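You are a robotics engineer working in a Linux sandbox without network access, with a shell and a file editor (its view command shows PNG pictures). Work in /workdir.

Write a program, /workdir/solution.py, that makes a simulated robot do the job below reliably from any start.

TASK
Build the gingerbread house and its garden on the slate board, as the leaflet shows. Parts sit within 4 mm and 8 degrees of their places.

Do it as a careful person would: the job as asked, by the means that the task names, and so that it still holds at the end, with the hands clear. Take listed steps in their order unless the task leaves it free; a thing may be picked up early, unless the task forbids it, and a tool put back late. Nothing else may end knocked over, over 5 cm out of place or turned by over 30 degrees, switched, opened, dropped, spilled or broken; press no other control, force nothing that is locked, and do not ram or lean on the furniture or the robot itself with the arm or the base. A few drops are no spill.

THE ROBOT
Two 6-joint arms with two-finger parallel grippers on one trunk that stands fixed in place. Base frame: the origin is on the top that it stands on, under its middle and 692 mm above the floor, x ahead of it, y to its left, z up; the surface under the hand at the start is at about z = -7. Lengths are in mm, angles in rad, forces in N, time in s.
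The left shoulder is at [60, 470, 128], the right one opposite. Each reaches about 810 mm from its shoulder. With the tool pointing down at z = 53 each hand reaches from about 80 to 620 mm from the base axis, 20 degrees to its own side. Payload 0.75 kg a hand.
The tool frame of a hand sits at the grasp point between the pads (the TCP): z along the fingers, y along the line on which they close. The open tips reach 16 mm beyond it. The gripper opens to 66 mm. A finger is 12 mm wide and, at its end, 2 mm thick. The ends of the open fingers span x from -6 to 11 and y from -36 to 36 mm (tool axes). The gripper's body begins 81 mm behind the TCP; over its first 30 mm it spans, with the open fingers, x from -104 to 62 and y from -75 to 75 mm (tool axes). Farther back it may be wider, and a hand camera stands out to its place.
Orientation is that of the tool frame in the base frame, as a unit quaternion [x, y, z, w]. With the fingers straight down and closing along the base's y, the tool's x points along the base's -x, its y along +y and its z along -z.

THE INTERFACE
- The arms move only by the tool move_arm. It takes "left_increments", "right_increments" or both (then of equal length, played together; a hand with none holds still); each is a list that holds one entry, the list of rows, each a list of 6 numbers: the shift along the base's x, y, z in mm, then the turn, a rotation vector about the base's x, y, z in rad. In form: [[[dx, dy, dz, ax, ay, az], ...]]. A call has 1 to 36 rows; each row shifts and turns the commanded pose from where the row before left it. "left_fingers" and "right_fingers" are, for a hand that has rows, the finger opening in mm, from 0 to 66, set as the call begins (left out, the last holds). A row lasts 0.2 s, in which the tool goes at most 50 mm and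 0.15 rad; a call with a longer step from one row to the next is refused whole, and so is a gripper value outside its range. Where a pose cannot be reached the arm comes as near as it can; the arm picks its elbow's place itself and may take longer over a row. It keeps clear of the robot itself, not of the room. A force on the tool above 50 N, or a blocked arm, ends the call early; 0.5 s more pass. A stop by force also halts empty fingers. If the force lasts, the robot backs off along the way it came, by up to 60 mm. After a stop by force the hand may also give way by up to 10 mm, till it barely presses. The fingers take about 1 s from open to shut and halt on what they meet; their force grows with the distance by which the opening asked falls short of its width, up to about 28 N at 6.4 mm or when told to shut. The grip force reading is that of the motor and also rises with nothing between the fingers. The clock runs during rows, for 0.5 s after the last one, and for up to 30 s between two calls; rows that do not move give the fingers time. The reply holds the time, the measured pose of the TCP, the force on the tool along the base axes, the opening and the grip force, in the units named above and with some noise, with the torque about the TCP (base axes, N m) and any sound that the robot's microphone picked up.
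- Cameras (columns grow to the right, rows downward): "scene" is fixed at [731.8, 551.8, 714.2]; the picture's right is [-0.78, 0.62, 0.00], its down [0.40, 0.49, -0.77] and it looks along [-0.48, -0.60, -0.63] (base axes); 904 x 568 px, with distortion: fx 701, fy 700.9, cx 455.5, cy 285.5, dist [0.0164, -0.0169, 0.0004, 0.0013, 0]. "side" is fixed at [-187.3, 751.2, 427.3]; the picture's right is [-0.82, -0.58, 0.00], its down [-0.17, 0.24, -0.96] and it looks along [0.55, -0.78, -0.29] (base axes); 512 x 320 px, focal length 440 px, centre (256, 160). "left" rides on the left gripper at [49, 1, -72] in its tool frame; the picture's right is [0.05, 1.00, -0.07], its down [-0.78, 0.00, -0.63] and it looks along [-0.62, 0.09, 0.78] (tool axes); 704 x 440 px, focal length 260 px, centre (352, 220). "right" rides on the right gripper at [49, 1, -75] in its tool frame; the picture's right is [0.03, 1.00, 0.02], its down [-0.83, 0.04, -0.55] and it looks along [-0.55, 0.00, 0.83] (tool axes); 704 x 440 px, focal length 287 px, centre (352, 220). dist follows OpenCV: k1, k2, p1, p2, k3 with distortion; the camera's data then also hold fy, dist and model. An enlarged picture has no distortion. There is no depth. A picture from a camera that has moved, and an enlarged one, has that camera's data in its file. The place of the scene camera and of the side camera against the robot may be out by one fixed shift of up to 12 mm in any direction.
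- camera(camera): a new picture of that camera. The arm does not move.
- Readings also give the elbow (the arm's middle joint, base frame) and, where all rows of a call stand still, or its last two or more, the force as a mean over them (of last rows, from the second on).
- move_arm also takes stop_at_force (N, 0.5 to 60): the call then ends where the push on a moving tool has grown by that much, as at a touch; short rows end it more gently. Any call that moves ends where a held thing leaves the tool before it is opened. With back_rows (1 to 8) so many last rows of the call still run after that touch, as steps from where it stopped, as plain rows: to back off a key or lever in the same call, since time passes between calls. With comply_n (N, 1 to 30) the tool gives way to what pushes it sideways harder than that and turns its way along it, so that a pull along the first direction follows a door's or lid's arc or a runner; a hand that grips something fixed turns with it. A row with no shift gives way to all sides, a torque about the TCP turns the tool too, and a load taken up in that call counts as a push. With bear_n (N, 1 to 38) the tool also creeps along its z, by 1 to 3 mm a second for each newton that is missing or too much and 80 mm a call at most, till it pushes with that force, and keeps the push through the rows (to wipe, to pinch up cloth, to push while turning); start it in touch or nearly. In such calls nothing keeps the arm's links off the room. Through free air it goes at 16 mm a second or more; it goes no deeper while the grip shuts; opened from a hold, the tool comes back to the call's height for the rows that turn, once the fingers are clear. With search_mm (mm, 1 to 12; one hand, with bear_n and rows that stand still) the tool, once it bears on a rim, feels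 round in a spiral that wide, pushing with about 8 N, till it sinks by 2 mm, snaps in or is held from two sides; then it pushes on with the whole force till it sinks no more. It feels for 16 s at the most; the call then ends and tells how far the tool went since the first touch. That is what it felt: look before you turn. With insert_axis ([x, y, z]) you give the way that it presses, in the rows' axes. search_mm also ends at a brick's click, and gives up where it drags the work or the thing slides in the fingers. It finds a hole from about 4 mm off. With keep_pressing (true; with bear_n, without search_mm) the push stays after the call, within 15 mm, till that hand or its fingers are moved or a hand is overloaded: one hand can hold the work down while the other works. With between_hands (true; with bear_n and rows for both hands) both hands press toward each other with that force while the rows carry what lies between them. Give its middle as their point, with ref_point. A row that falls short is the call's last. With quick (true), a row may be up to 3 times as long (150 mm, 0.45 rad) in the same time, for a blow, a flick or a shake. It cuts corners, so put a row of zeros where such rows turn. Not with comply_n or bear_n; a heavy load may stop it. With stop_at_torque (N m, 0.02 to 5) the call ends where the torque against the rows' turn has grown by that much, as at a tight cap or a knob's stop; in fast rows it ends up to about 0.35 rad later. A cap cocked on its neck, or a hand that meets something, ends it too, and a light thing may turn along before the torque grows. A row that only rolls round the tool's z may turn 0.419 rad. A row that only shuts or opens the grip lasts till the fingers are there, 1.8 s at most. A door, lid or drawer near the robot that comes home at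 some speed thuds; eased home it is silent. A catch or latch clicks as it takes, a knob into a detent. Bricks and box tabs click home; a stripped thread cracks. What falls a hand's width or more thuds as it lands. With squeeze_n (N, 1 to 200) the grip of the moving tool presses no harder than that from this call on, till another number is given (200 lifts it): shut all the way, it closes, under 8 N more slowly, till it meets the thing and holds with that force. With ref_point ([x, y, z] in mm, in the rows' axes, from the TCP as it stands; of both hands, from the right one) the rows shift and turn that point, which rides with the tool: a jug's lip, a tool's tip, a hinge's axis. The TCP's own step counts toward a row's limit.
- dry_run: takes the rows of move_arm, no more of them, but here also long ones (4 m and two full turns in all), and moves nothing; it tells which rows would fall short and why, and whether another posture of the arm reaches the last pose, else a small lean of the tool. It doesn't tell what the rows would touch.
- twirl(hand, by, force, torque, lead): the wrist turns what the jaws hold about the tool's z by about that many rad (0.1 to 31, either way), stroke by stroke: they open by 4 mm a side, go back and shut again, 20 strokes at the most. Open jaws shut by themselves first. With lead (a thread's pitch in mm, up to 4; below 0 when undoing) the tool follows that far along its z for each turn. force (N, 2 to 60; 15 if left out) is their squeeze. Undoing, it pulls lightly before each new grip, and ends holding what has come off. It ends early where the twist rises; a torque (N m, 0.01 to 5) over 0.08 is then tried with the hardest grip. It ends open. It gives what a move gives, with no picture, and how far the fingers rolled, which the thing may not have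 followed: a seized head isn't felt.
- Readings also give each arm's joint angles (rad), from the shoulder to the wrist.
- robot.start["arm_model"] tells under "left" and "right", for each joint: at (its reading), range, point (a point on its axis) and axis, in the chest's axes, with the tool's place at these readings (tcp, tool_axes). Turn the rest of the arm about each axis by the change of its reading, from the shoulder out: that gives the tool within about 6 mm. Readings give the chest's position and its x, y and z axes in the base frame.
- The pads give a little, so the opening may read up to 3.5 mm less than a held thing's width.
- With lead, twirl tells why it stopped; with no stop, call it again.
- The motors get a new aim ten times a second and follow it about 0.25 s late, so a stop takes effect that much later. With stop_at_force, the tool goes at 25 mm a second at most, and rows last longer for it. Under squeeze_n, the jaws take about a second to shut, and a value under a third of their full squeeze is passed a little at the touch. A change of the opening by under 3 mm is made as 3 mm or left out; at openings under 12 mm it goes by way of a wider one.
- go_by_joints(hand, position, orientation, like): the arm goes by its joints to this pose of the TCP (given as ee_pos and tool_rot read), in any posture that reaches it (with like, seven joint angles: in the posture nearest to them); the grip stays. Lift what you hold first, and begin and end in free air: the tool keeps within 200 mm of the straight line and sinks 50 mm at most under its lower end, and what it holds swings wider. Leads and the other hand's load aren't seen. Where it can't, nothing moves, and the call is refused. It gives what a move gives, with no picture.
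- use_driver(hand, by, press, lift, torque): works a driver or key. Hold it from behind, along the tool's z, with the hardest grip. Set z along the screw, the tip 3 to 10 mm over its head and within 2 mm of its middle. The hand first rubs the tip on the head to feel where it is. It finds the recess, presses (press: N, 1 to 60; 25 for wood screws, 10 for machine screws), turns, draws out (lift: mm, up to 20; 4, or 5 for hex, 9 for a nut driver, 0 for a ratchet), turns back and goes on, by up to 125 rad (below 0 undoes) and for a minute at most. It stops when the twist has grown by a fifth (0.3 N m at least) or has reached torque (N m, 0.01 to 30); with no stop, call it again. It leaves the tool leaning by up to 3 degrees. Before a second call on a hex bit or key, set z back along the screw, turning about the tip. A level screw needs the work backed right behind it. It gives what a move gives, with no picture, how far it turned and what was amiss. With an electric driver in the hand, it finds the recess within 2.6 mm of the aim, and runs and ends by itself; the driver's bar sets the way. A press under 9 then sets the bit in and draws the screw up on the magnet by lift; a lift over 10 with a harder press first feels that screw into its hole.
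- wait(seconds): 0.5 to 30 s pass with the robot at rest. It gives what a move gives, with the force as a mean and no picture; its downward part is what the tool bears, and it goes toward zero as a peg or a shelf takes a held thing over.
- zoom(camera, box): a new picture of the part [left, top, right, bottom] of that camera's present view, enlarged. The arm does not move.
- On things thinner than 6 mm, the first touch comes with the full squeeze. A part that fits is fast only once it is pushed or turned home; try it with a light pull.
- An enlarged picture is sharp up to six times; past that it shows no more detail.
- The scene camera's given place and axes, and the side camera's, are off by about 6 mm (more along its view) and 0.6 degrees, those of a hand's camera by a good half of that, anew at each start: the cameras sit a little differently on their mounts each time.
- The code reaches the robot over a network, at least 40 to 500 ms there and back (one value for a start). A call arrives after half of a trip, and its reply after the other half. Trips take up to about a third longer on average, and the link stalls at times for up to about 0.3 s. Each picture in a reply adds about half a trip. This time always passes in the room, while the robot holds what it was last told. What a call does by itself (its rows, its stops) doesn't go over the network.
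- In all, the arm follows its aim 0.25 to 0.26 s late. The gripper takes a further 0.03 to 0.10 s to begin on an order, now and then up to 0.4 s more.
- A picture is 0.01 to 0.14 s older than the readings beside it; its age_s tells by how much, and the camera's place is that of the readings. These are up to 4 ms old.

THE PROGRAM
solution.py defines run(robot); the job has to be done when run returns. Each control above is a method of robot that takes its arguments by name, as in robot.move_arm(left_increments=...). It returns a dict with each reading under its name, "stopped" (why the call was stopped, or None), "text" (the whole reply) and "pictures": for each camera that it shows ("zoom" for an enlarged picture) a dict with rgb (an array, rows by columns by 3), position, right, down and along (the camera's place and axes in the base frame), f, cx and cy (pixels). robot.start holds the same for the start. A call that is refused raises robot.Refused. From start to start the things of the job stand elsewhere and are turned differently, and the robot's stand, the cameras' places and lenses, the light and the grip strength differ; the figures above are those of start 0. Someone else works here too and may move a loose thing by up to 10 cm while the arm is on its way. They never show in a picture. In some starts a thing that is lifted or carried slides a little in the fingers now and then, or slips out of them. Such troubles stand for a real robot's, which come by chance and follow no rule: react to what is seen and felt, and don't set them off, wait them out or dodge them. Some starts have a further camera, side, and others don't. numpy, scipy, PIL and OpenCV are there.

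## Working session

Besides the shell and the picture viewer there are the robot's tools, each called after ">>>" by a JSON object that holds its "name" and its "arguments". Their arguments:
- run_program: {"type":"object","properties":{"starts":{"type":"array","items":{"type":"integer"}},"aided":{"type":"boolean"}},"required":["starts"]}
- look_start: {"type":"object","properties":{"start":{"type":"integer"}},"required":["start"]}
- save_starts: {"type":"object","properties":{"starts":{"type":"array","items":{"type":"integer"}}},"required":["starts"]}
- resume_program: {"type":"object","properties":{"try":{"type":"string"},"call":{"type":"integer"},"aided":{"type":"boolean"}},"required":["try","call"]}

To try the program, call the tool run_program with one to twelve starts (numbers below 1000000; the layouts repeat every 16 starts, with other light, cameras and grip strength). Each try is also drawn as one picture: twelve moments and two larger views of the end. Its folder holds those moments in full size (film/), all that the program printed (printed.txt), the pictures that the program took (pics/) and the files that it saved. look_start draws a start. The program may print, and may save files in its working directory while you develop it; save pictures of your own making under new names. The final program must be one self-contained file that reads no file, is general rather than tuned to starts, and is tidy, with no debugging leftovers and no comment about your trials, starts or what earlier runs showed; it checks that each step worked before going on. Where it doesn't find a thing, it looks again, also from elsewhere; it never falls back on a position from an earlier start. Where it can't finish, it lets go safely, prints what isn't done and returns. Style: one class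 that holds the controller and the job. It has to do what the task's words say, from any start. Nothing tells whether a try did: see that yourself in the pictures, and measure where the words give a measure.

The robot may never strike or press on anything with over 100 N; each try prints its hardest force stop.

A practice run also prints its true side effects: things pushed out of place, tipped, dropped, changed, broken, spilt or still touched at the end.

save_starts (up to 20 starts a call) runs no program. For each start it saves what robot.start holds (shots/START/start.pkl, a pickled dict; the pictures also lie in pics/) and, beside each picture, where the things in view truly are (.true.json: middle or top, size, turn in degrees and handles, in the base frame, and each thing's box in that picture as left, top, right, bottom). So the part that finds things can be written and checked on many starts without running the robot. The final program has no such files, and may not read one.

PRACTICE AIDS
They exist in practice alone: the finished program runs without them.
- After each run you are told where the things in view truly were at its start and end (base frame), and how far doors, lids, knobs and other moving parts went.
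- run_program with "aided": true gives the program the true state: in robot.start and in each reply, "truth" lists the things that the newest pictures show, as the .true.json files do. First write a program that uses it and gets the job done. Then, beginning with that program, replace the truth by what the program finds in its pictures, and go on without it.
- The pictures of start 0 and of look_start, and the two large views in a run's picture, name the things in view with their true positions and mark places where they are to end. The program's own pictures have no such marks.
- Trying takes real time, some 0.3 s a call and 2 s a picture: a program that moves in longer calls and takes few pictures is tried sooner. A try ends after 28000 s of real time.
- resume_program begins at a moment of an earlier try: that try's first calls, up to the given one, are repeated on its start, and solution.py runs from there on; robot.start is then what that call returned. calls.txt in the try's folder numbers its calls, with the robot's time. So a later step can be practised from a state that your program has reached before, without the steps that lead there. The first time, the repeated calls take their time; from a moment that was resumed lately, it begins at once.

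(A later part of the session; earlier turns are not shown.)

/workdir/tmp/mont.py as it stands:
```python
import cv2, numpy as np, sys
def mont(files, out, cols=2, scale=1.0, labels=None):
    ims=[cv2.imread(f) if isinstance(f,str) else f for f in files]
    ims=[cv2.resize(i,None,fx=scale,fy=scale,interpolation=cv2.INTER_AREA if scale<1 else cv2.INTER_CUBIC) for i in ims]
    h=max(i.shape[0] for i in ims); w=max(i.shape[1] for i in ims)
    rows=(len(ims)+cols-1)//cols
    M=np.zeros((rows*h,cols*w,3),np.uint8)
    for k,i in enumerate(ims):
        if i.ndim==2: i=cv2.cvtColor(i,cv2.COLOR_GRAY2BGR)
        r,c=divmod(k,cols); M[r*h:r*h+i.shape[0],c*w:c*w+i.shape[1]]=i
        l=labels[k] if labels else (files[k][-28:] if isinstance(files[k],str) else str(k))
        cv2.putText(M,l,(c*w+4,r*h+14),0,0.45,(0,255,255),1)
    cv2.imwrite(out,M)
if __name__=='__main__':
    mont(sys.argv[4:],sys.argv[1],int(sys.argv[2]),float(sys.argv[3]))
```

```bash
cd /workdir && cat src/85_look.py; cat dev/dbg.py; cat tmp/lg.sh; cat build.sh
```

```text
    # ----------------------------------------------------------------------------------------- looking

    def overview(self):
        """Takes both hands along their stations over the table and gives the pictures."""
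        pictures = []
        for x, y, z, heading, lean, roll in STATIONS:
            goals = []
            for arm in self.arms:
                angles = np.radians((heading * arm.side, 180 + lean, roll * arm.side)) + self.random.normal(size=3) * 0.04
                tool = shift((x, y * arm.side, z)) @ turn(2, angles[0]) @ turn(1, angles[1]) @ turn(0, angles[2])
                goals.append((arm, solve_joints(inverse(arm.shoulder) @ tool)))
            if self.rooms and (not pictures or any(arm.held for arm in self.arms)):
                for arm, goal in goals:
                    if self.clearance(arm, goal[None], alone=True) > BERTH:
                        self.travel(arm, goal)
                    if not arm.held:
                        self.set_fingers(arm, WIDE)
            else:
                self.play([(arm, self.rows_for(arm, self.paced(arm, [goal]))) for arm, goal in goals])
            pictures += [self.snap(arm.name) for arm in self.arms]
        return pictures

    def survey(self):
        """Finds the board, the racks, all parts and whatever stands in the way."""
        pictures, whole = self.overview(), self.snap("scene")
        if not (self.find_again(self.board, pictures) or self.find_board(pictures + [whole])):
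            raise RuntimeError("the board was not found")
        for rack in self.racks:
            if not (self.find_again(rack, pictures) or self.find_rack(rack, pictures + [whole])):
                raise RuntimeError("the %s was not found" % rack.kind)
        self.fuse_each(pictures, [self.board] + self.racks)
        unread = [rack for rack in self.racks if not rack.studied]
        for rack in unread:
            self.read_rack(rack, rack.stock, self.best_views(pictures, rack, 4))
        for camera in self.cameras.values():
            if not camera.sound:
                self.find_camera(camera)
        if whole.camera.sound:
            whole.pose = self.lens_pose(whole.camera)
            pictures.append(whole)
        if not (self.candy.arm or self.in_place(self.candy) or self.find_candy(pictures)):
            self.remove(self.candy)
        self.find_leaflet(pictures)
        self.find_rest(pictures)
        self.map_room(pictures)
        for rack in unread:
            self.study_rack(rack)
        self.surveyed = True

    def outline_points(self, thing):
        return carry(self.model(thing), thing.shape.edges[::max(1, len(thing.shape.edges) // 60), 0])

    def study_rack(self, rack):
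        """Takes close views of a rack until it is sure which part stands in which slot."""
        arm, pictures, things = self.arms[int(self.middle(rack)[1] < 0)], [], [rack] + rack.stock
        while len(pictures) < 4:
            points = np.concatenate([self.outline_points(thing) for thing in things])
            self.travel(arm, *self.viewpoint(arm, points, self.pose(rack)[:3, 1] * 1.4, [rack.stock], pictures))
            pictures.append(self.snap(arm.name, points))
            self.fuse(pictures[-1:], [rack, self.board])
            if len(pictures) > 1 and self.read_rack(rack, rack.stock, pictures) > 60:
                break
        self.fuse_each(pictures, things)
        for part in rack.stock:
            part.slot = Record(kind="slot", on=rack, pose=shift(part.seat[:3, 3] * (0, 1, 1)), gates=(RACK_TOP - RACK_FLOOR,), play=IN_SLOT)
        rack.studied = True

    def seen(self, *things):
        """Whether the last look recognised these things, taken together."""
        shown = sum(thing.shown for thing in things)
        return shown >= 12 and self.matches(things) > 0.42 * shown

    def matches(self, things):
        return sum(thing.shown * thing.matched for thing in things)

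    def look(self, names, points):
        """Fits the things about these points to new pictures. One that matches poorly is searched for."""
        pictures = [picture for picture in (self.snap(name, points) for name in names if self.cameras[name].sound) if picture]
        things = [thing for thing in self.things if thing.shape.stuff.any()
                  and shape_distance(thing.shape, carry(inverse(self.model(thing)), points)).min() < 60]
        for thing in self.things:
            thing.shown = 0
        before = self.state, self.covariance
        self.fuse(pictures, things)
        for thing in sorted(things, key=lambda thing: bool(thing.on)):
            group = [thing] + self.riders(thing)
            shown, matches, seat = sum(other.shown for other in group), self.matches(things), thing.seat
            if shown - self.matches(group) < max(18, 0.3 * shown) or (self.in_place(thing) and self.covered(thing)):
                continue
            frame = self.pose(thing) @ shift(thing.pivot)
            motion, score = self.search(group, pictures, frame, thing.play[1])
            if score < max(self.search(group, pictures, frame, np.zeros(6), 10)[1] + 0.12, 0.3):
                continue
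            after = self.state, self.covariance, [(other.shown, other.matched) for other in things]
            thing.seat = seat @ twist(self.state[thing.index]) @ inverse(frame) @ motion @ frame
            self.state, self.covariance = moved = before[0].copy(), before[1].copy()
            self.state[thing.index] = 0
            self.loosen(thing.index, thing.play[1] / 10)
            self.fuse(pictures, things)
            shown = sum(other.shown for other in group)
            if self.matches(things) - matches > max(18, 0.18 * shown) and self.matches(group) > 0.6 * shown:
                before = moved
            else:
                thing.seat, self.state, self.covariance = seat, *after[:2]
                for other, result in zip(things, after[2]):
                    other.shown, other.matched = result
        return pictures

    def examine(self, arm, points, facing, groups, helpers=(), pictures=None):
        """Looks from up to three new places, until each group of things has been recognised."""
        pictures = [] if pictures is None else pictures
        for _ in range(3):
            self.travel(arm, *self.viewpoint(arm, points, facing, groups, pictures))
            self.set_fingers(arm, WIDE)
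            pictures += self.look(helpers or [arm.name], points)
            if all(self.seen(*group) for group in groups):
                return True
        return False

    def misfit(self, part, pose):
        """How far the part is from this pose, either way round, in units of what is allowed."""
        middle = shift(part.shape.middle * self.scale)
        steps = step_between(pose @ turn(2, np.array([0, np.pi])) @ middle, self.pose(part) @ middle)
        if part is self.candy:
            steps[:, 3:] = np.cross(pose[:3, 0], self.pose(part)[:3, 0])
        return max(length(steps[0, :3]) / 4, length(steps[:, 3:]).min() / np.radians(8))

    def in_place(self, part):
        return among(part.place, self.places) and not part.astray

    def doubtful(self):
        """The parts that count as placed, but no longer seem to sit well."""
        return [part for part in self.parts if self.in_place(part) and not self.covered(part)
                and self.misfit(part, self.site(part.place)) > 0.75]

    def covered(self, part):
        """Whether a part of a later step sits on this one."""
        later = [other for other in self.parts if self.in_place(other) and other.place.step > part.place.step]
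        return any(shape_distance(part.shape, carry(inverse(self.model(part)) @ self.model(other), other.shape.edges[:, 0])).min() < 3
                   for other in later)

    def inspect(self, part):
        """Looks afresh from two sides how a placed part sits."""
        site, pictures = self.site(part.place), []
        self.note_placed(part, part.place)
        self.loosen(part.index, 2 * IN_PLACE[0])
        arm = min(self.arms, key=lambda arm: (bool(arm.held), length(self.tool(arm)[:3, 3] - site[:3, 3])))
        if sum(self.examine(arm, self.outline_points(part), site[:3, 1], [[part]], self.cameras, pictures) for _ in range(2)):
            part.astray = self.misfit(part, site) > 0.75
        else:
            self.remove(part)
"""logging wrapper for practice runs"""
import os,sys,time,pickle,traceback,copy,gzip; sys.path[:0]=['/workdir/dev','/workdir/tmp']
from off import *
def gs(b,g):
    p=carry(g,PAD)/b.scale; return '%d,%d/%d%s'%(round(p[0]),round(p[2]),round(np.degrees(np.arctan2(-g[0,2],-g[2,2]))),'' if g[1,1]>0 else 'f')
def sd(v): return np.r_[v[:3],np.degrees(v[3:])]
def ix(x,xs): return next((i for i,y in enumerate(xs) if y is x),None)
def allthings(b): return b.parts+b.racks+[b.board,b.leaflet,b.rest,b.trial]
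def enc(b,x):
    if isinstance(x,Record):
        for tag,xs in (('arm',b.arms),('thing',allthings(b)),('place',b.places)):
            if ix(x,xs) is not None: return ('@',tag,ix(x,xs))
        return ('@','rec',{k:enc(b,v) for k,v in vars(x).items()})
    return list(x) if isinstance(x,dict) else x
def dec(b,x):
    if isinstance(x,tuple) and len(x)==3 and isinstance(x[0],str) and x[0]=='@':
        return Record(**{k:dec(b,v) for k,v in x[2].items()}) if x[1]=='rec' else dict(arm=b.arms,thing=allthings(b),place=b.places)[x[1]][x[2]]
    return x
class Spy:
    def __init__(s,r): s.r=r; s.start=r.start; s.Refused=r.Refused; s.n=0; s.last=r.start; s.truth=[]
    def __getattr__(s,k):
        def f(**a):
            s.n+=1; out=getattr(s.r,k)(**a)
            if 't' in out: s.last=out
            if k=='zoom': s.truth+=[t for t in out.get('truth',[]) if t not in s.truth]
            return out
        return f
def event(name):
    def f(s,*a,**k):
        top=s.depth==0; s.depth+=1
        if top: e=dict(n=s.robot.n,name=name,args=[enc(s,x) for x in a],kw={j:enc(s,x) for j,x in k.items()},arms=[(m.q,m.gap) for m in s.arms]); s.shots={}; s.robot.truth=[]
        try: return getattr(Builder,name)(s,*a,**k)
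        finally:
            s.depth-=1
            if top:
                if name=='look': e.update(shots=s.shots,truth=s.robot.truth,poses={ix(t,allthings(s)):s.model(t) for t in s.things})
                pickle.dump(e,s.ev); s.ev.flush()
    return f
class Logged(Builder):
    depth=1; shots={}
    for k in('look','note_held','note_placed','loosen','forget','remove','put','find_board','find_rack','find_again','read_rack','find_candy','find_leaflet','find_camera','fuse_each'): vars()[k]=event(k)
class Dev(Logged):
    def __init__(s,robot):
        s.f=open('log.txt','w'); s.ev=open('events.pkl','wb'); s.moves=[]; s.t0=time.time(); super().__init__(Spy(robot)); s.depth=0
    def say(s,*a): print('%4d %5.0f %4.0f'%(s.robot.n,s.robot.last['t'],time.process_time()),*a,file=s.f,flush=True)
    def __getstate__(s):
        d={k:v for k,v in s.__dict__.items() if k not in('f','ev','robot','moves','quiet')}
        if s.rooms:
            if getattr(s,'saved',None) is not s.rooms: s.saved=s.rooms; s.roomfile=os.path.abspath('rooms%d.npy'%s.robot.n); np.save(s.roomfile,s.rooms)
            d.update(saved=None,rooms=s.roomfile,room=ix(s.room,s.rooms))
        return d
    def dump(s,tag,extra=None): pickle.dump((s,extra),gzip.open('st_%04d_%s.gz'%(s.robot.n,tag),'wb',1))
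    def rows_for(s,arm,way):
        arm.dbg=dict(q0=arm.q,goal=way[-1],effort0=arm.effort,lead=arm.lead.copy()); return super().rows_for(arm,way)
    def play(s,moves,*t,**o):
        try: super().play(moves,*t,**o)
        except RuntimeError: s.say('HALT',s.robot.last['text'][:300].split('\nt:')[0]); raise
        finally:
            who=sys._getframe(1).f_code.co_name
            if s.robot.last.get('sound'): s.say('SOUND',s.robot.last['sound'])
            for a,rows in moves:
                s.moves.append(dict(getattr(a,'dbg',{}),n=s.robot.n,who=who,arm=a.name,q=a.q,cmd=solve_joints(inverse(a.shoulder)@a.command),effort=a.effort,touch=t,rows=len(rows),F=s.robot.last[a.name+'_ft_force'],held=a.held and a.held.kind,opts=o))
                if who!='steer': s.say(' ',who,a.name,len(rows),'gap',a.gap,*(['q',np.array2string(a.q,precision=2)] if len(rows)>1 else []))
    def steer(s,arm,tool,*a,**k):
        d=step_between(s.tool(arm),tool); r=super().steer(arm,tool,*a,**k)
        s.say('   ',sys._getframe(1).f_code.co_name,arm.name[0],d[:3],'left',sd(r),'P %.1f'%s.pressure(arm)); return r
    def snap(s,*a,**k):
        p=super().snap(*a,**k)
        if p: p.n=s.shots[a[0]]=s.robot.n
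        return p
    def fuse(s,pics,things):
        before={id(t):s.middle(t) for t in things}; tr=super().fuse(pics,things)
        if s.quiet is not None: s.quiet.append((pics,things))
        elif sys._getframe(1).f_code.co_name!='fuse_each': s.report(pics,things,before)
        return tr
    def report(s,pics,things,before):
        s.say('    fuse',' '.join(p.camera.name[:2]+'%d'%(100*getattr(p,'matched',0)) for p in pics),'|',' '.join('%s%s:%d/%.2f/%.1f'%(t.kind[:2],'*' if t.arm else '',t.shown,t.matched,length(s.middle(t)-before[id(t)])) for t in sorted(things,key=lambda t:not t.arm) if t.shown))
        for p in pics: cv2.imwrite('v%04d%s.jpg'%(p.n,p.camera.name[0]),draw(s,p,things,k=1056/p.size[0]),[1,80])
    def read_rack(s,rack,parts,pics):
        r=super().read_rack(rack,parts,pics); s.say('read_rack',rack.kind,int(r),[p.kind[:2] for p in sorted(parts,key=lambda p:p.seat[1,3])]); return r
    def carry_out(s,p):
        G=s.grips(p.part.shape).poses
        if os.path.exists('/workdir/dev/SMOKE') and len(s.open_places())<14: raise KeyError('smoke ok')
        s.say('PLAN',p.part.kind,'->',p.place.kind[:5],'%.1f'%p.cost,'room',ix(s.room,s.rooms),*[a.name[0]+gs(s,G[g]) for a,g in p.chain],'end %.0f %.0f'%(p.end[2,3],np.degrees(np.arccos(p.end[2,2])))); s.dump('plan')
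        super().carry_out(p)
        s.say('DONE',p.part.kind,sd(step_between(np.eye(4),inverse(s.site(p.place))@s.pose(p.part))),'misfit %.2f'%s.misfit(p.part,s.site(p.place)))
    def overview(s):
        P=super().overview(); s.dump('overview',[(p.camera.name,p.n,[(q,g) for _,q,g in p.stands]) for p in P]); return P
    def inspect(s,p):
        s.say('INSPECT',p.kind,'%.2f'%s.misfit(p,s.site(p.place))); super().inspect(p); s.say('INSPECTED',p.place and sd(step_between(np.eye(4),inverse(s.site(p.place))@s.pose(p))),p.astray)
    def survey(s):
        super().survey(); s.say('SURVEY leaflet %.1f'%s.leaflet.matched,s.leaflet.fit[4:]*(57.3,100),'rest',s.knows(s.rest),'candy',s.knows(s.candy) and s.middle(s.candy),{k:c.sound for k,c in s.cameras.items() if not c.arm})
    def look(s,*a):
        seats=[(t,t.seat,s.pose(t)) for t in s.things]; s.quiet=[]; P=super().look(*a); pics,things=s.quiet[-1]; s.quiet=None
        for t,seat,pose in seats:
            if t.seat is not seat: s.say('JUMP',t.kind,'*'*bool(t.arm),sd(step_between(np.eye(4),inverse(pose@shift(t.pivot))@s.pose(t)@shift(t.pivot))))
        for p in pics: p.pose=s.lens_pose(p.camera,p.q)
        s.report(pics,things,{id(t):carry(pose,t.shape.middle*s.scale) for t,_,pose in seats}); return P
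    quiet=None
def run(robot,cls=Dev,most=4):
    import sol
    b=cls(robot); count=[0]
    def told(text):
        b.say('TOLD',text); print(b.robot.n,text[:90])
        if text.startswith('Trouble'):
            b.dump('trouble'); count[0]+=1
            if count[0]>=most: raise KeyError('too many troubles')
    sol.print=told
    try: b.build(); b.finish()
    except Exception as e: b.say(traceback.format_exc()); print(repr(e)[:100])
    finally:
        pickle.dump(b.moves,open('moves.pkl','wb')); b.dump('end'); print('real %.0f cpu %.0f open %d'%(time.time()-b.t0,time.process_time(),len(b.open_places())))
def load(f):
    b,x=pickle.load(gzip.open(f)); b.__class__=Builder; b.extra=x
    if isinstance(b.rooms,str): b.rooms=list(np.load(b.rooms)); b.room=b.rooms[b.room]
    return b
def state(run,n):
    return load([x for x in sorted(glob.glob(f'/workdir/runs/{run}/st_*.gz')) if int(x.split('st_')[-1][:4])<=n][-1])
def moves(run): return pickle.load(open(f'/workdir/runs/{run}/moves.pkl','rb'))
def events(run):
    f=open(f'/workdir/runs/{run}/events.pkl','rb')
    try:
        while 1: yield pickle.load(f)
    except EOFError: pass
def zoomfiles(run):
    z=[int(l.split()[0]) for l in open(f'/workdir/runs/{run}/calls.txt') if l.split()[-1]=='zoom']
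    return dict(zip(z,sorted(glob.glob(f'/workdir/runs/{run}/pics/*zoom.png'),key=lambda f:int(os.path.basename(f).split('_')[0]))))
def resurvey(run,n=0):
    """state right after an overview (the first at or after call n), ready for b.survey()"""
    f=[x for x in sorted(glob.glob(f'/workdir/runs/{run}/st_*overview.gz')) if int(x.split('st_')[-1][:4])>=n][0]
    b=load(f); Zf=zoomfiles(run); P=[]
    for name,k,st in b.extra:
        for a,(a.q,a.gap) in zip(b.arms,st): pass
        P.append(b.develop(b.cameras[name],u.load(Zf[k])))
    more=iter([j for j in Zf if j>k]); b.snap=lambda name,*a: b.develop(b.cameras[name],u.load(Zf[next(more)]))
    b.overview=lambda:list(P); b.study_rack=lambda r:None; return b,P
def runs(args): return [os.path.basename(r) for a in args for r in sorted(glob.glob(f'/workdir/runs/{a}*'))]
#!/bin/sh
# lg.sh run from to [grep]
awk -v a=$2 -v b=$3 '$1>=a && $1<=b' /workdir/runs/$1/log.txt | grep -E "${4:-.}" | sed -E 's/^ *([0-9]+) +[0-9]+ +[0-9]+ +/\1 /; s/  +/ /g; s/\[ /[/g; s/ \]/]/g' | cut -c1-${W:-170}
#!/bin/sh
cat /workdir/src/*.py > /workdir/dev/sol.py
```

```bash
cd /workdir && for s in 128 130 133 135; do echo == $s; tmp/lg.sh 020_start$s 0 9999 'PLAN|DONE|JUMP|TOLD|INSPECT|HALT|SOUND' | awk '/PLAN gable/{f=1} f' | head -42; done
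```

```text
== 128
510 PLAN gable -> gable 0.2 room 0 l0,112/30f end 0 0
530 JUMP gable * [-2.2 -0.8 -14.6 0.1 -0.9 0.]
591 DONE gable [0.2 0.8 0.4 0. 0. -0.1] misfit 0.22
591 PLAN gable -> gable 0.8 room 0 l0,112/40f end 0 0
646 DONE gable [0.3 0.5 0.5 0.1 -0. -0.1] misfit 0.18
646 PLAN roof panel -> roof 0.0 room 0 l0,80/0f end 1 1
688 DONE roof panel [-0.7 0.7 -0.1 0.8 -0. -0.1] misfit 0.18
688 PLAN roof panel -> roof 2.9 room 0 r-58,77/-50 end 1 14
729 INSPECT roof panel 0.41
735 JUMP roof panel [15.1 -1.2 0.2 -0.4 -0.2 0.]
740 INSPECTED [15. -1.2 0.2 -0.4 -0.2 0.] True
740 DONE roof panel [15. -1.2 0.2 -0.4 -0.2 0.] misfit 3.72
740 PLAN roof panel -> roof 3.0 room 0 r65,44/50 end 1 14
781 INSPECT roof panel 0.00
812 INSPECTED None False
812 DONE roof panel [408.9 -22.6 -18.6 0. -63.9 64.] misfit 95.91
812 TOLD Trouble: no roof panel can be got at
841 TOLD Trouble: no roof panel can be got at
870 TOLD Trouble: no roof panel can be got at
== 130
571 PLAN gable -> gable 0.0 room 0 r0,112/-10 end 0 0
630 DONE gable [0. -0.4 0.3 0. -0.1 -0.2] misfit 0.12
630 PLAN gable -> gable 0.1 room 0 r0,112/10 end 0 0
687 DONE gable [0.3 0.3 0.1 0. 0. -0.2] misfit 0.11
687 PLAN roof panel -> roof 0.0 room 0 r0,80/0 end 1 1
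727 DONE roof panel [-0.9 -0.9 0.1 -0.1 -0.1 0.1] misfit 0.31
727 PLAN roof panel -> roof 2.1 room 0 r-30,80/-20f end 1 14
731 TOLD Trouble: no clear way for the right arm
731 PLAN roof panel -> roof 2.2 room 0 r0,80/30 end 1 14
772 DONE roof panel [3.9 -1.1 0.4 -0.3 0.1 -0.1] misfit 1.03
772 INSPECT roof panel 1.03
783 INSPECTED [4. -1.1 0.4 -0.3 0. -0.2] True
783 PLAN roof panel -> roof 3.7 room 0 r65,44/50f end 1 14
824 INSPECT roof panel 0.00
855 INSPECTED None False
855 DONE roof panel [-69.1 -164.4 -161.8 -0.1 112.1 -112.1] misfit 73.82
855 TOLD Trouble: no roof panel can be got at
884 TOLD Trouble: no roof panel can be got at
== 133
463 PLAN gable -> gable 0.3 room 0 l0,112/30f end 0 0
468 JUMP gable [-20.5 2. 0.4 -0.2 0.1 -1.3]
483 JUMP gable * [20.1 0.8 0.1 -0.3 0.2 0.5]
520 DONE gable [0.3 -0.5 0.3 -0.1 0.1 0.1] misfit 0.15
520 PLAN gable -> gable 0.3 room 0 l0,112/40f end 0 0
574 DONE gable [-0.2 -0.3 0.3 -0.1 0.1 0.] misfit 0.08
574 PLAN roof panel -> roof 0.1 room 0 l0,80/-10f end 1 1
616 DONE roof panel [-0.1 -0.4 -0.3 0.3 0.1 0.1] misfit 0.17
616 PLAN roof panel -> roof 3.0 room 0 r-58,77/-40 end 1 14
658 DONE roof panel [4.1 -1.1 0. -0.1 -0. -0.1] misfit 1.06
658 INSPECT roof panel 1.06
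669 INSPECTED [4.1 -1.2 0.1 -0.4 -0. -0.2] True
669 PLAN roof panel -> roof 3.9 room 0 r64,62/80 end 1 11
671 JUMP toadstool [-0.2 4. -0.3 6.7 1.3 0.6]
694 JUMP toadstool [0.3 -2.2 0. -4. -1.8 -1.1]
708 INSPECT roof panel 0.39
714 JUMP roof panel [13. -1.2 0. -0.5 0.1 -0.2]
719 INSPECTED [13. -1.3 0. -0.4 0.1 -0.2] True
719 DONE roof panel [13. -1.3 0. -0.4 0.1 -0.2] misfit 3.27
719 PLAN roof panel -> roof 3.1 room 0 r64,62/60 end 1 14
721 JUMP toadstool [-0.6 2.1 8.6 3.6 0.4 0.4]
737 JUMP toadstool [-0.6 -0.5 -8.6 -0.9 2. 0.2]
758 JUMP roof panel [10. -1.7 -0.2 -0.7 -0.1 -0.]
758 DONE roof panel [10. -1.6 -0. -0.7 0. -0.1] misfit 2.51
758 INSPECT roof panel 2.51
764 JUMP roof panel [10. -1.3 0. -0.4 -0. -0.2]
769 INSPECTED [10. -1.3 0. -0.4 -0. -0.2] True
769 PLAN roof panel -> roof 3.3 room 0 r64,62/70 end 1 11
815 INSPECT roof panel 0.50
821 JUMP roof panel [14.4 -1.4 0. -0.4 0.1 -0.3]
826 INSPECTED [14.4 -1.3 0.1 -0.4 0.1 -0.3] True
826 DONE roof panel [14.4 -1.3 0.1 -0.4 0.1 -0.3] misfit 3.63
826 PLAN roof panel -> roof 3.1 room 0 r64,62/60 end 1 14
865 DONE roof panel [3.4 -1.2 0. -0.3 -0. -0.1] misfit 0.88
865 INSPECT roof panel 0.88
876 INSPECTED [3.4 -1.2 0.1 -0.4 -0.1 -0.1] True
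876 PLAN roof panel -> roof 4.1 room 0 r65,62/80 end 1 14
915 INSPECT roof panel 0.37
921 JUMP roof panel [13.7 -1.1 0.2 -0.2 -0.1 -0.1]
926 INSPECTED [13.7 -1.1 0.2 -0.3 -0. -0.1] True
926 DONE roof panel [13.7 -1.1 0.2 -0.3 -0. -0.1] misfit 3.43
926 PLAN roof panel -> roof 3.1 room 0 r65,62/60 end 1 14
== 135
441 PLAN gable -> gable 0.5 room 0 l0,112/-40f end 0 0
496 DONE gable [-0.1 0.6 0.4 -0.2 -0.1 -0.1] misfit 0.22
496 PLAN gable -> gable 2.8 room 0 l-44,70/-30f r0,112/20f end 0 0
572 DONE gable [-0.1 -0.2 0.3 -0.1 0. 0.] misfit 0.09
572 PLAN roof panel -> roof 0.1 room 0 l0,80/-10 end 1 1
617 DONE roof panel [-0.7 -1.2 0.2 -0.1 0. -0.1] misfit 0.33
617 PLAN roof panel -> roof 2.5 room 0 l-58,77/-40f end 1 14
658 DONE roof panel [-3.2 -1.1 0.6 -0.3 -0.2 -0.1] misfit 0.89
658 INSPECT roof panel 0.89
669 INSPECTED [-3.4 -1.1 0.5 -0.4 -0. -0.1] True
669 PLAN roof panel -> roof 4.0 room 0 l-65,62/-80f end 1 11
712 JUMP roof panel [-4.9 -1.3 0.3 -0.3 -0.3 0.1]
712 DONE roof panel [-4.5 -1.2 0.4 -0.3 -0.2 -0.] misfit 1.20
712 INSPECT roof panel 1.20
723 INSPECTED [-4.6 -1.2 0.3 -0.3 -0.1 -0.1] True
723 PLAN roof panel -> roof 3.7 room 0 l-65,44/-50 end 1 14
728 TOLD Trouble: the roof panel has been moved
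728 PLAN roof panel -> roof 3.8 room 0 l-65,44/-50f end 1 14
768 DONE roof panel [-3.1 -1.3 0.6 -0.3 -0.3 -0.] misfit 0.89
768 INSPECT roof panel 0.89
779 INSPECTED [-3.5 -1.3 0.3 -0.4 -0.1 -0.1] True
779 PLAN roof panel -> roof 4.0 room 0 l-64,62/-70f end 1 11
781 JUMP roof panel [-0.4 6.5 -0.4 4.3 -0.9 -0.3]
784 JUMP roof panel [-0.4 -2.5 -9.2 -4.4 1.7 1.3]
798 JUMP roof panel [0.2 -4.3 9.8 0.1 -0.9 -1.]
819 DONE roof panel [-4.1 -1.2 0.3 -0.4 -0.1 -0.1] misfit 1.09
819 INSPECT roof panel 1.09
830 INSPECTED [-4.6 -1.2 0.3 -0.4 0.1 -0.2] True
830 PLAN roof panel -> roof 3.8 room 0 l-64,44/-50f end 1 14
869 DONE roof panel [-3.2 -1.1 0.3 -0.3 0. -0.3] misfit 0.82
869 INSPECT roof panel 0.82
881 INSPECTED [-3.4 -1.1 0.3 -0.4 0.2 -0.3] True
881 PLAN roof panel -> roof 4.1 room 0 l-64,62/-70f end 1 11
922 DONE roof panel [-4.7 -1.3 0.2 -0.4 0. -0.2] misfit 1.21
922 INSPECT roof panel 1.21
933 INSPECTED [-5. -1.2 0.2 -0.3 0.2 -0.3] True
933 PLAN roof panel -> roof 3.8 room 0 l-64,44/-50f end 1 14
972 JUMP roof panel [-6. -1. 0.7 -0.4 -0. -0.3]
972 DONE roof panel [-5.9 -1.3 0.4 -0.4 -0. -0.3] misfit 1.51
972 INSPECT roof panel 1.51
984 INSPECTED [-6. -1.2 0.3 -0.3 0.1 -0.3] True
984 PLAN roof panel -> roof 3.6 room 0 l-64,44/-50f end 1 14
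```

```bash
cd /workdir && tmp/lg.sh 020_start128 700 741; for s in 134 137 138; do echo == $s; tmp/lg.sh 020_start$s 0 9999 'roof|candy' | grep -E 'PLAN|DONE'; done; for s in 113 116 127; do tmp/lg.sh 016_start$s 0 9999 'roof|candy' | grep -E 'PLAN|DONE'; done; ls runs/020_start128/v07[0-4]*
```

```text
700 grasp r [-0.3 1. 28.2] left [1.8 1.1 -0.1 -0.1 0.1 0.1] P -8.3
701 make_way left 8 gap 14.0 q [-0.99 0.16 1.06 -0.07 1.76 -0.73]
702 travel right 18 gap 6.0 q [1.39 0.17 1.86 -1.14 0.89 2.37]
703 travel left 23 gap 14.0 q [-1.05 0.55 0.74 0.09 1.64 2.15]
704 set_fingers left 1 gap 66.0
708 fuse sc73 ri75 le75 si79 | ro*:463/0.89/0.4 lo:104/0.71/0.1 up:93/0.66/0.1 to:64/0.80/0.1 si:264/0.55/0.1 ga:273/0.75/0.1 ga:154/0.89/0.1 ro:347/0.74/0.3
709 set_down r [2.8 0.1 -6.7] left [-0.7 -0.3 2.6 0.4 -0. -0.4] P -0.5
710 set_down r [-0.7 -0.3 -4.4] left [-1.1 0.2 1.5 0.2 -0.1 0.1] P -0.2
711 set_down r [-1.1 0.2 -4.5] left [-0.9 0.2 1.4 0.2 -0.1 0.1] P -0.2
715 fuse sc69 ri72 le82 si86 | ro*:407/0.92/0.7 lo:108/0.73/0.1 up:101/0.70/0.1 to:107/0.72/0.1 si:98/0.60/0.1 ga:239/0.67/0.1 ga:98/0.82/0.1 ro:257/0.84/0.2
716 pressure_after r [-1.4 0.4 -3.2] left [-0.3 -0. -0.6 0.1 0. 0.1] P 0.4
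717 pressure_after r [-0.3 -0. -2.6] left [-0.5 -0.6 -0.7 -0.3 0.2 0.1] P 0.3
718 pressure_after r [-0.5 -0.6 -1.7] left [-0.2 -0.3 -0.8 -0.2 0. 0.1] P -2.0
722 fuse sc74 ri79 le83 si91 | ro*:399/0.94/0.6 lo:112/0.78/0.1 up:104/0.69/0.0 to:115/0.71/0.0 si:80/0.70/0.1 ga:179/0.72/0.1 ga:90/0.87/0.0 ro:274/0.86/0.1
723 set_fingers right 1 gap 14.0
724 withdraw r [-6.1 -2.6 4.4] left [-1.5 1.8 0.9 -0.2 0.3 0.6] P -8.5
725 withdraw r [-27.6 -9.1 19.7] left [-2. 0.6 0.5 -0.1 0. 0.1] P -8.4
729 fuse sc64 ri81 le70 si68 | lo:113/0.78/0.3 up:106/0.67/0.3 to:122/0.48/0.3 si:61/0.70/0.3 ga:169/0.86/0.3 ga:82/0.87/0.4 ro:453/0.77/0.5 ro:565/0.60/1.6
729 INSPECT roof panel 0.41
730 travel right 32 gap 14.0 q [1.57 0.38 1.62 -1.08 1.36 -1.48]
731 set_fingers right 1 gap 65.5
735 JUMP roof panel [15.1 -1.2 0.2 -0.4 -0.2 0.]
735 fuse sc73 ri90 le80 si88 | lo:115/0.77/0.1 up:107/0.66/0.1 to:69/0.74/0.1 si:93/0.89/0.1 ga:107/0.76/0.1 ga:121/0.88/0.1 ro:479/0.82/0.2 ro:649/0.89/14.9
736 travel right 4 gap 65.5 q [1.6 0.27 1.84 -1.19 1.23 -1.49]
740 fuse sc77 ri94 le81 si92 | lo:152/0.79/0.0 up:166/0.81/0.1 to:92/0.74/0.0 si:88/0.81/0.0 ga:124/0.85/0.0 ga:173/0.86/0.1 ro:584/0.87/0.1 ro:726/0.92/0.1
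740 INSPECTED [15. -1.2 0.2 -0.4 -0.2 0.] True
740 DONE roof panel [15. -1.2 0.2 -0.4 -0.2 0.] misfit 3.72
740 PLAN roof panel -> roof 3.0 room 0 r65,44/50 end 1 14
741 travel right 6 gap 65.5 q [1.35 0.04 1.71 -0.58 1.04 -2.16]
== 134
549 PLAN roof panel -> roof 0.1 room 0 l0,80/-10f end 1 1
590 DONE roof panel [0.2 -1.2 0.5 0.1 0.1 0.1] misfit 0.34
590 PLAN roof panel -> roof 3.1 room 0 r-58,77/-50 end 1 14
634 DONE roof panel [0.3 -0.3 0.4 0.1 0.3 -0.3] misfit 0.18
634 PLAN candy stick -> candy 4.2 room 0 r-15,10/0f end 6 0
677 DONE candy stick [0.7 -0.2 0.3 0.2 -0.1 -0.2] misfit 0.21
== 137
575 PLAN roof panel -> roof 0.1 room 0 l0,80/-10 end 1 1
617 DONE roof panel [-0.4 -0.7 0.5 -0.1 0.1 0.] misfit 0.23
617 PLAN roof panel -> roof 2.2 room 0 l0,80/-30f end 1 14
660 DONE roof panel [-1.3 -1.2 0.4 -0.3 -0. -0.] misfit 0.42
660 PLAN candy stick -> candy 3.1 room 0 r0,10/0 end 6 0
708 DONE candy stick [-0.6 -0.2 0.3 0. 0.1 0.] misfit 0.18
== 138
560 PLAN roof panel -> roof 0.0 room 0 r0,80/0 end 1 1
600 DONE roof panel [-0.7 -0.9 0.5 -0.2 0.2 0.] misfit 0.27
600 PLAN roof panel -> roof 1.6 room 0 r0,80/-20 end 1 14
641 DONE roof panel [0.4 -1.5 0.4 -0.3 0. -0.1] misfit 0.36
641 PLAN candy stick -> candy 3.4 room 0 r0,10/0 end 6 0
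685 DONE candy stick [-0.1 -0.2 0.2 -0.2 0.2 0.1] misfit 0.08
516 PLAN roof panel -> roof panel 0.0 room 0 [('left', '0,80/0f')] [0. 0. 1. 0. -1.6 180.]
550 DONE roof panel [1.1 -0.4 1. 0.2 -0.2 0.] misfit 0.37 scale 1.0436
550 PLAN roof panel -> roof panel 1.8 room 0 [('left', '0,80/30f')] [0. 0. 1. 14. 0. 0.]
584 DONE roof panel [1.1 -1.6 0.2 0.4 0. 0.] misfit 0.54 scale 1.0436
591 PLAN candy stick -> candy stick 6.7 room 0 [('right', '30,10/0'), ('left', '0,10/-60')] [0. 0. 0. 0. 0. 0.]
652 PLAN candy stick -> candy stick 2.8 room 0 [('left', '0,10/-60')] [0. 0. 0. 0. 0. 0.]
680 DONE candy stick [0.1 -0.6 0.2 0.4 0.2 -0.1] misfit 0.17 scale 1.0435
509 PLAN roof panel -> roof panel 0.1 room 0 [('left', '0,80/-10f')] [0. 0. 1. 0. -1.6 180.]
543 DONE roof panel [0.7 -0.7 0.2 0.1 -0.2 0.] misfit 0.24 scale 1.0314
543 PLAN roof panel -> roof panel 2.0 room 0 [('left', '0,80/-20f')] [0. 0. 1. 0. -21.9 178.7]
577 DONE roof panel [1.9 -1.3 1.7 -0. -0.2 0.5] misfit 0.69 scale 1.0313
473 PLAN roof panel -> roof panel 0.0 room 0 [('left', '0,80/0f')] [0. 0. 1. 1. 0. 0.]
506 DONE roof panel [0.9 -1. 0.6 -0.4 0.2 -0.1] misfit 0.35 scale 1.0214
506 PLAN roof panel -> roof panel 1.5 room 0 [('left', '0,80/-10')] [0. 0. 1. 14. 0. 0.]
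545 DONE roof panel [0.9 -2. -0.2 -0.1 0. -0.1] misfit 0.54 scale 1.0217
551 PLAN candy stick -> candy stick 7.6 room 0 [('right', '0,10/-10'), ('left', '30,10/60')] [0. 0. 0. 0. 0. 0.]
619 PLAN candy stick -> candy stick 3.3 room 0 [('left', '30,9/60')] [0. 0. 0. 0. 0. 0.]
660 PLAN candy stick -> candy stick 3.7 room 0 [('left', '30,9/60')] [0. 0. 0. 0. 0. 0.]
686 PLAN candy stick -> candy stick 8.6 room 0 [('left', '30,9/60'), ('right', '-30,9/-60f'), ('left', '15,9/0')] [0. 0. 0. 0. 0. 0.]
744 DONE candy stick [0.1 0.2 0.6 0.1 0.1 -0.5] misfit 0.15 scale 1.0216
runs/020_start128/v0705s.jpg
runs/020_start128/v0706r.jpg
runs/020_start128/v0707l.jpg
runs/020_start128/v0708s.jpg
runs/020_start128/v0712s.jpg
runs/020_start128/v0713r.jpg
runs/020_start128/v0714l.jpg
runs/020_start128/v0715s.jpg
runs/020_start128/v0719s.jpg
runs/020_start128/v0720r.jpg
runs/020_start128/v0721l.jpg
runs/020_start128/v0722s.jpg
runs/020_start128/v0726s.jpg
runs/020_start128/v0727r.jpg
runs/020_start128/v0728l.jpg
runs/020_start128/v0729s.jpg
runs/020_start128/v0732s.jpg
runs/020_start128/v0733r.jpg
runs/020_start128/v0734l.jpg
runs/020_start128/v0735s.jpg
runs/020_start128/v0737s.jpg
runs/020_start128/v0738r.jpg
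runs/020_start128/v0739l.jpg
runs/020_start128/v0740s.jpg
runs/020_start128/v0742r.jpg
runs/020_start128/v0745r.jpg
```

```bash
cd /workdir/runs/020_start128 && python3 ../../tmp/mont.py /workdir/tmp/m.png 2 0.75 v0719s.jpg v0722s.jpg v0721l.jpg v0720r.jpg v0729s.jpg v0728l.jpg
```

```text
(no output)
```

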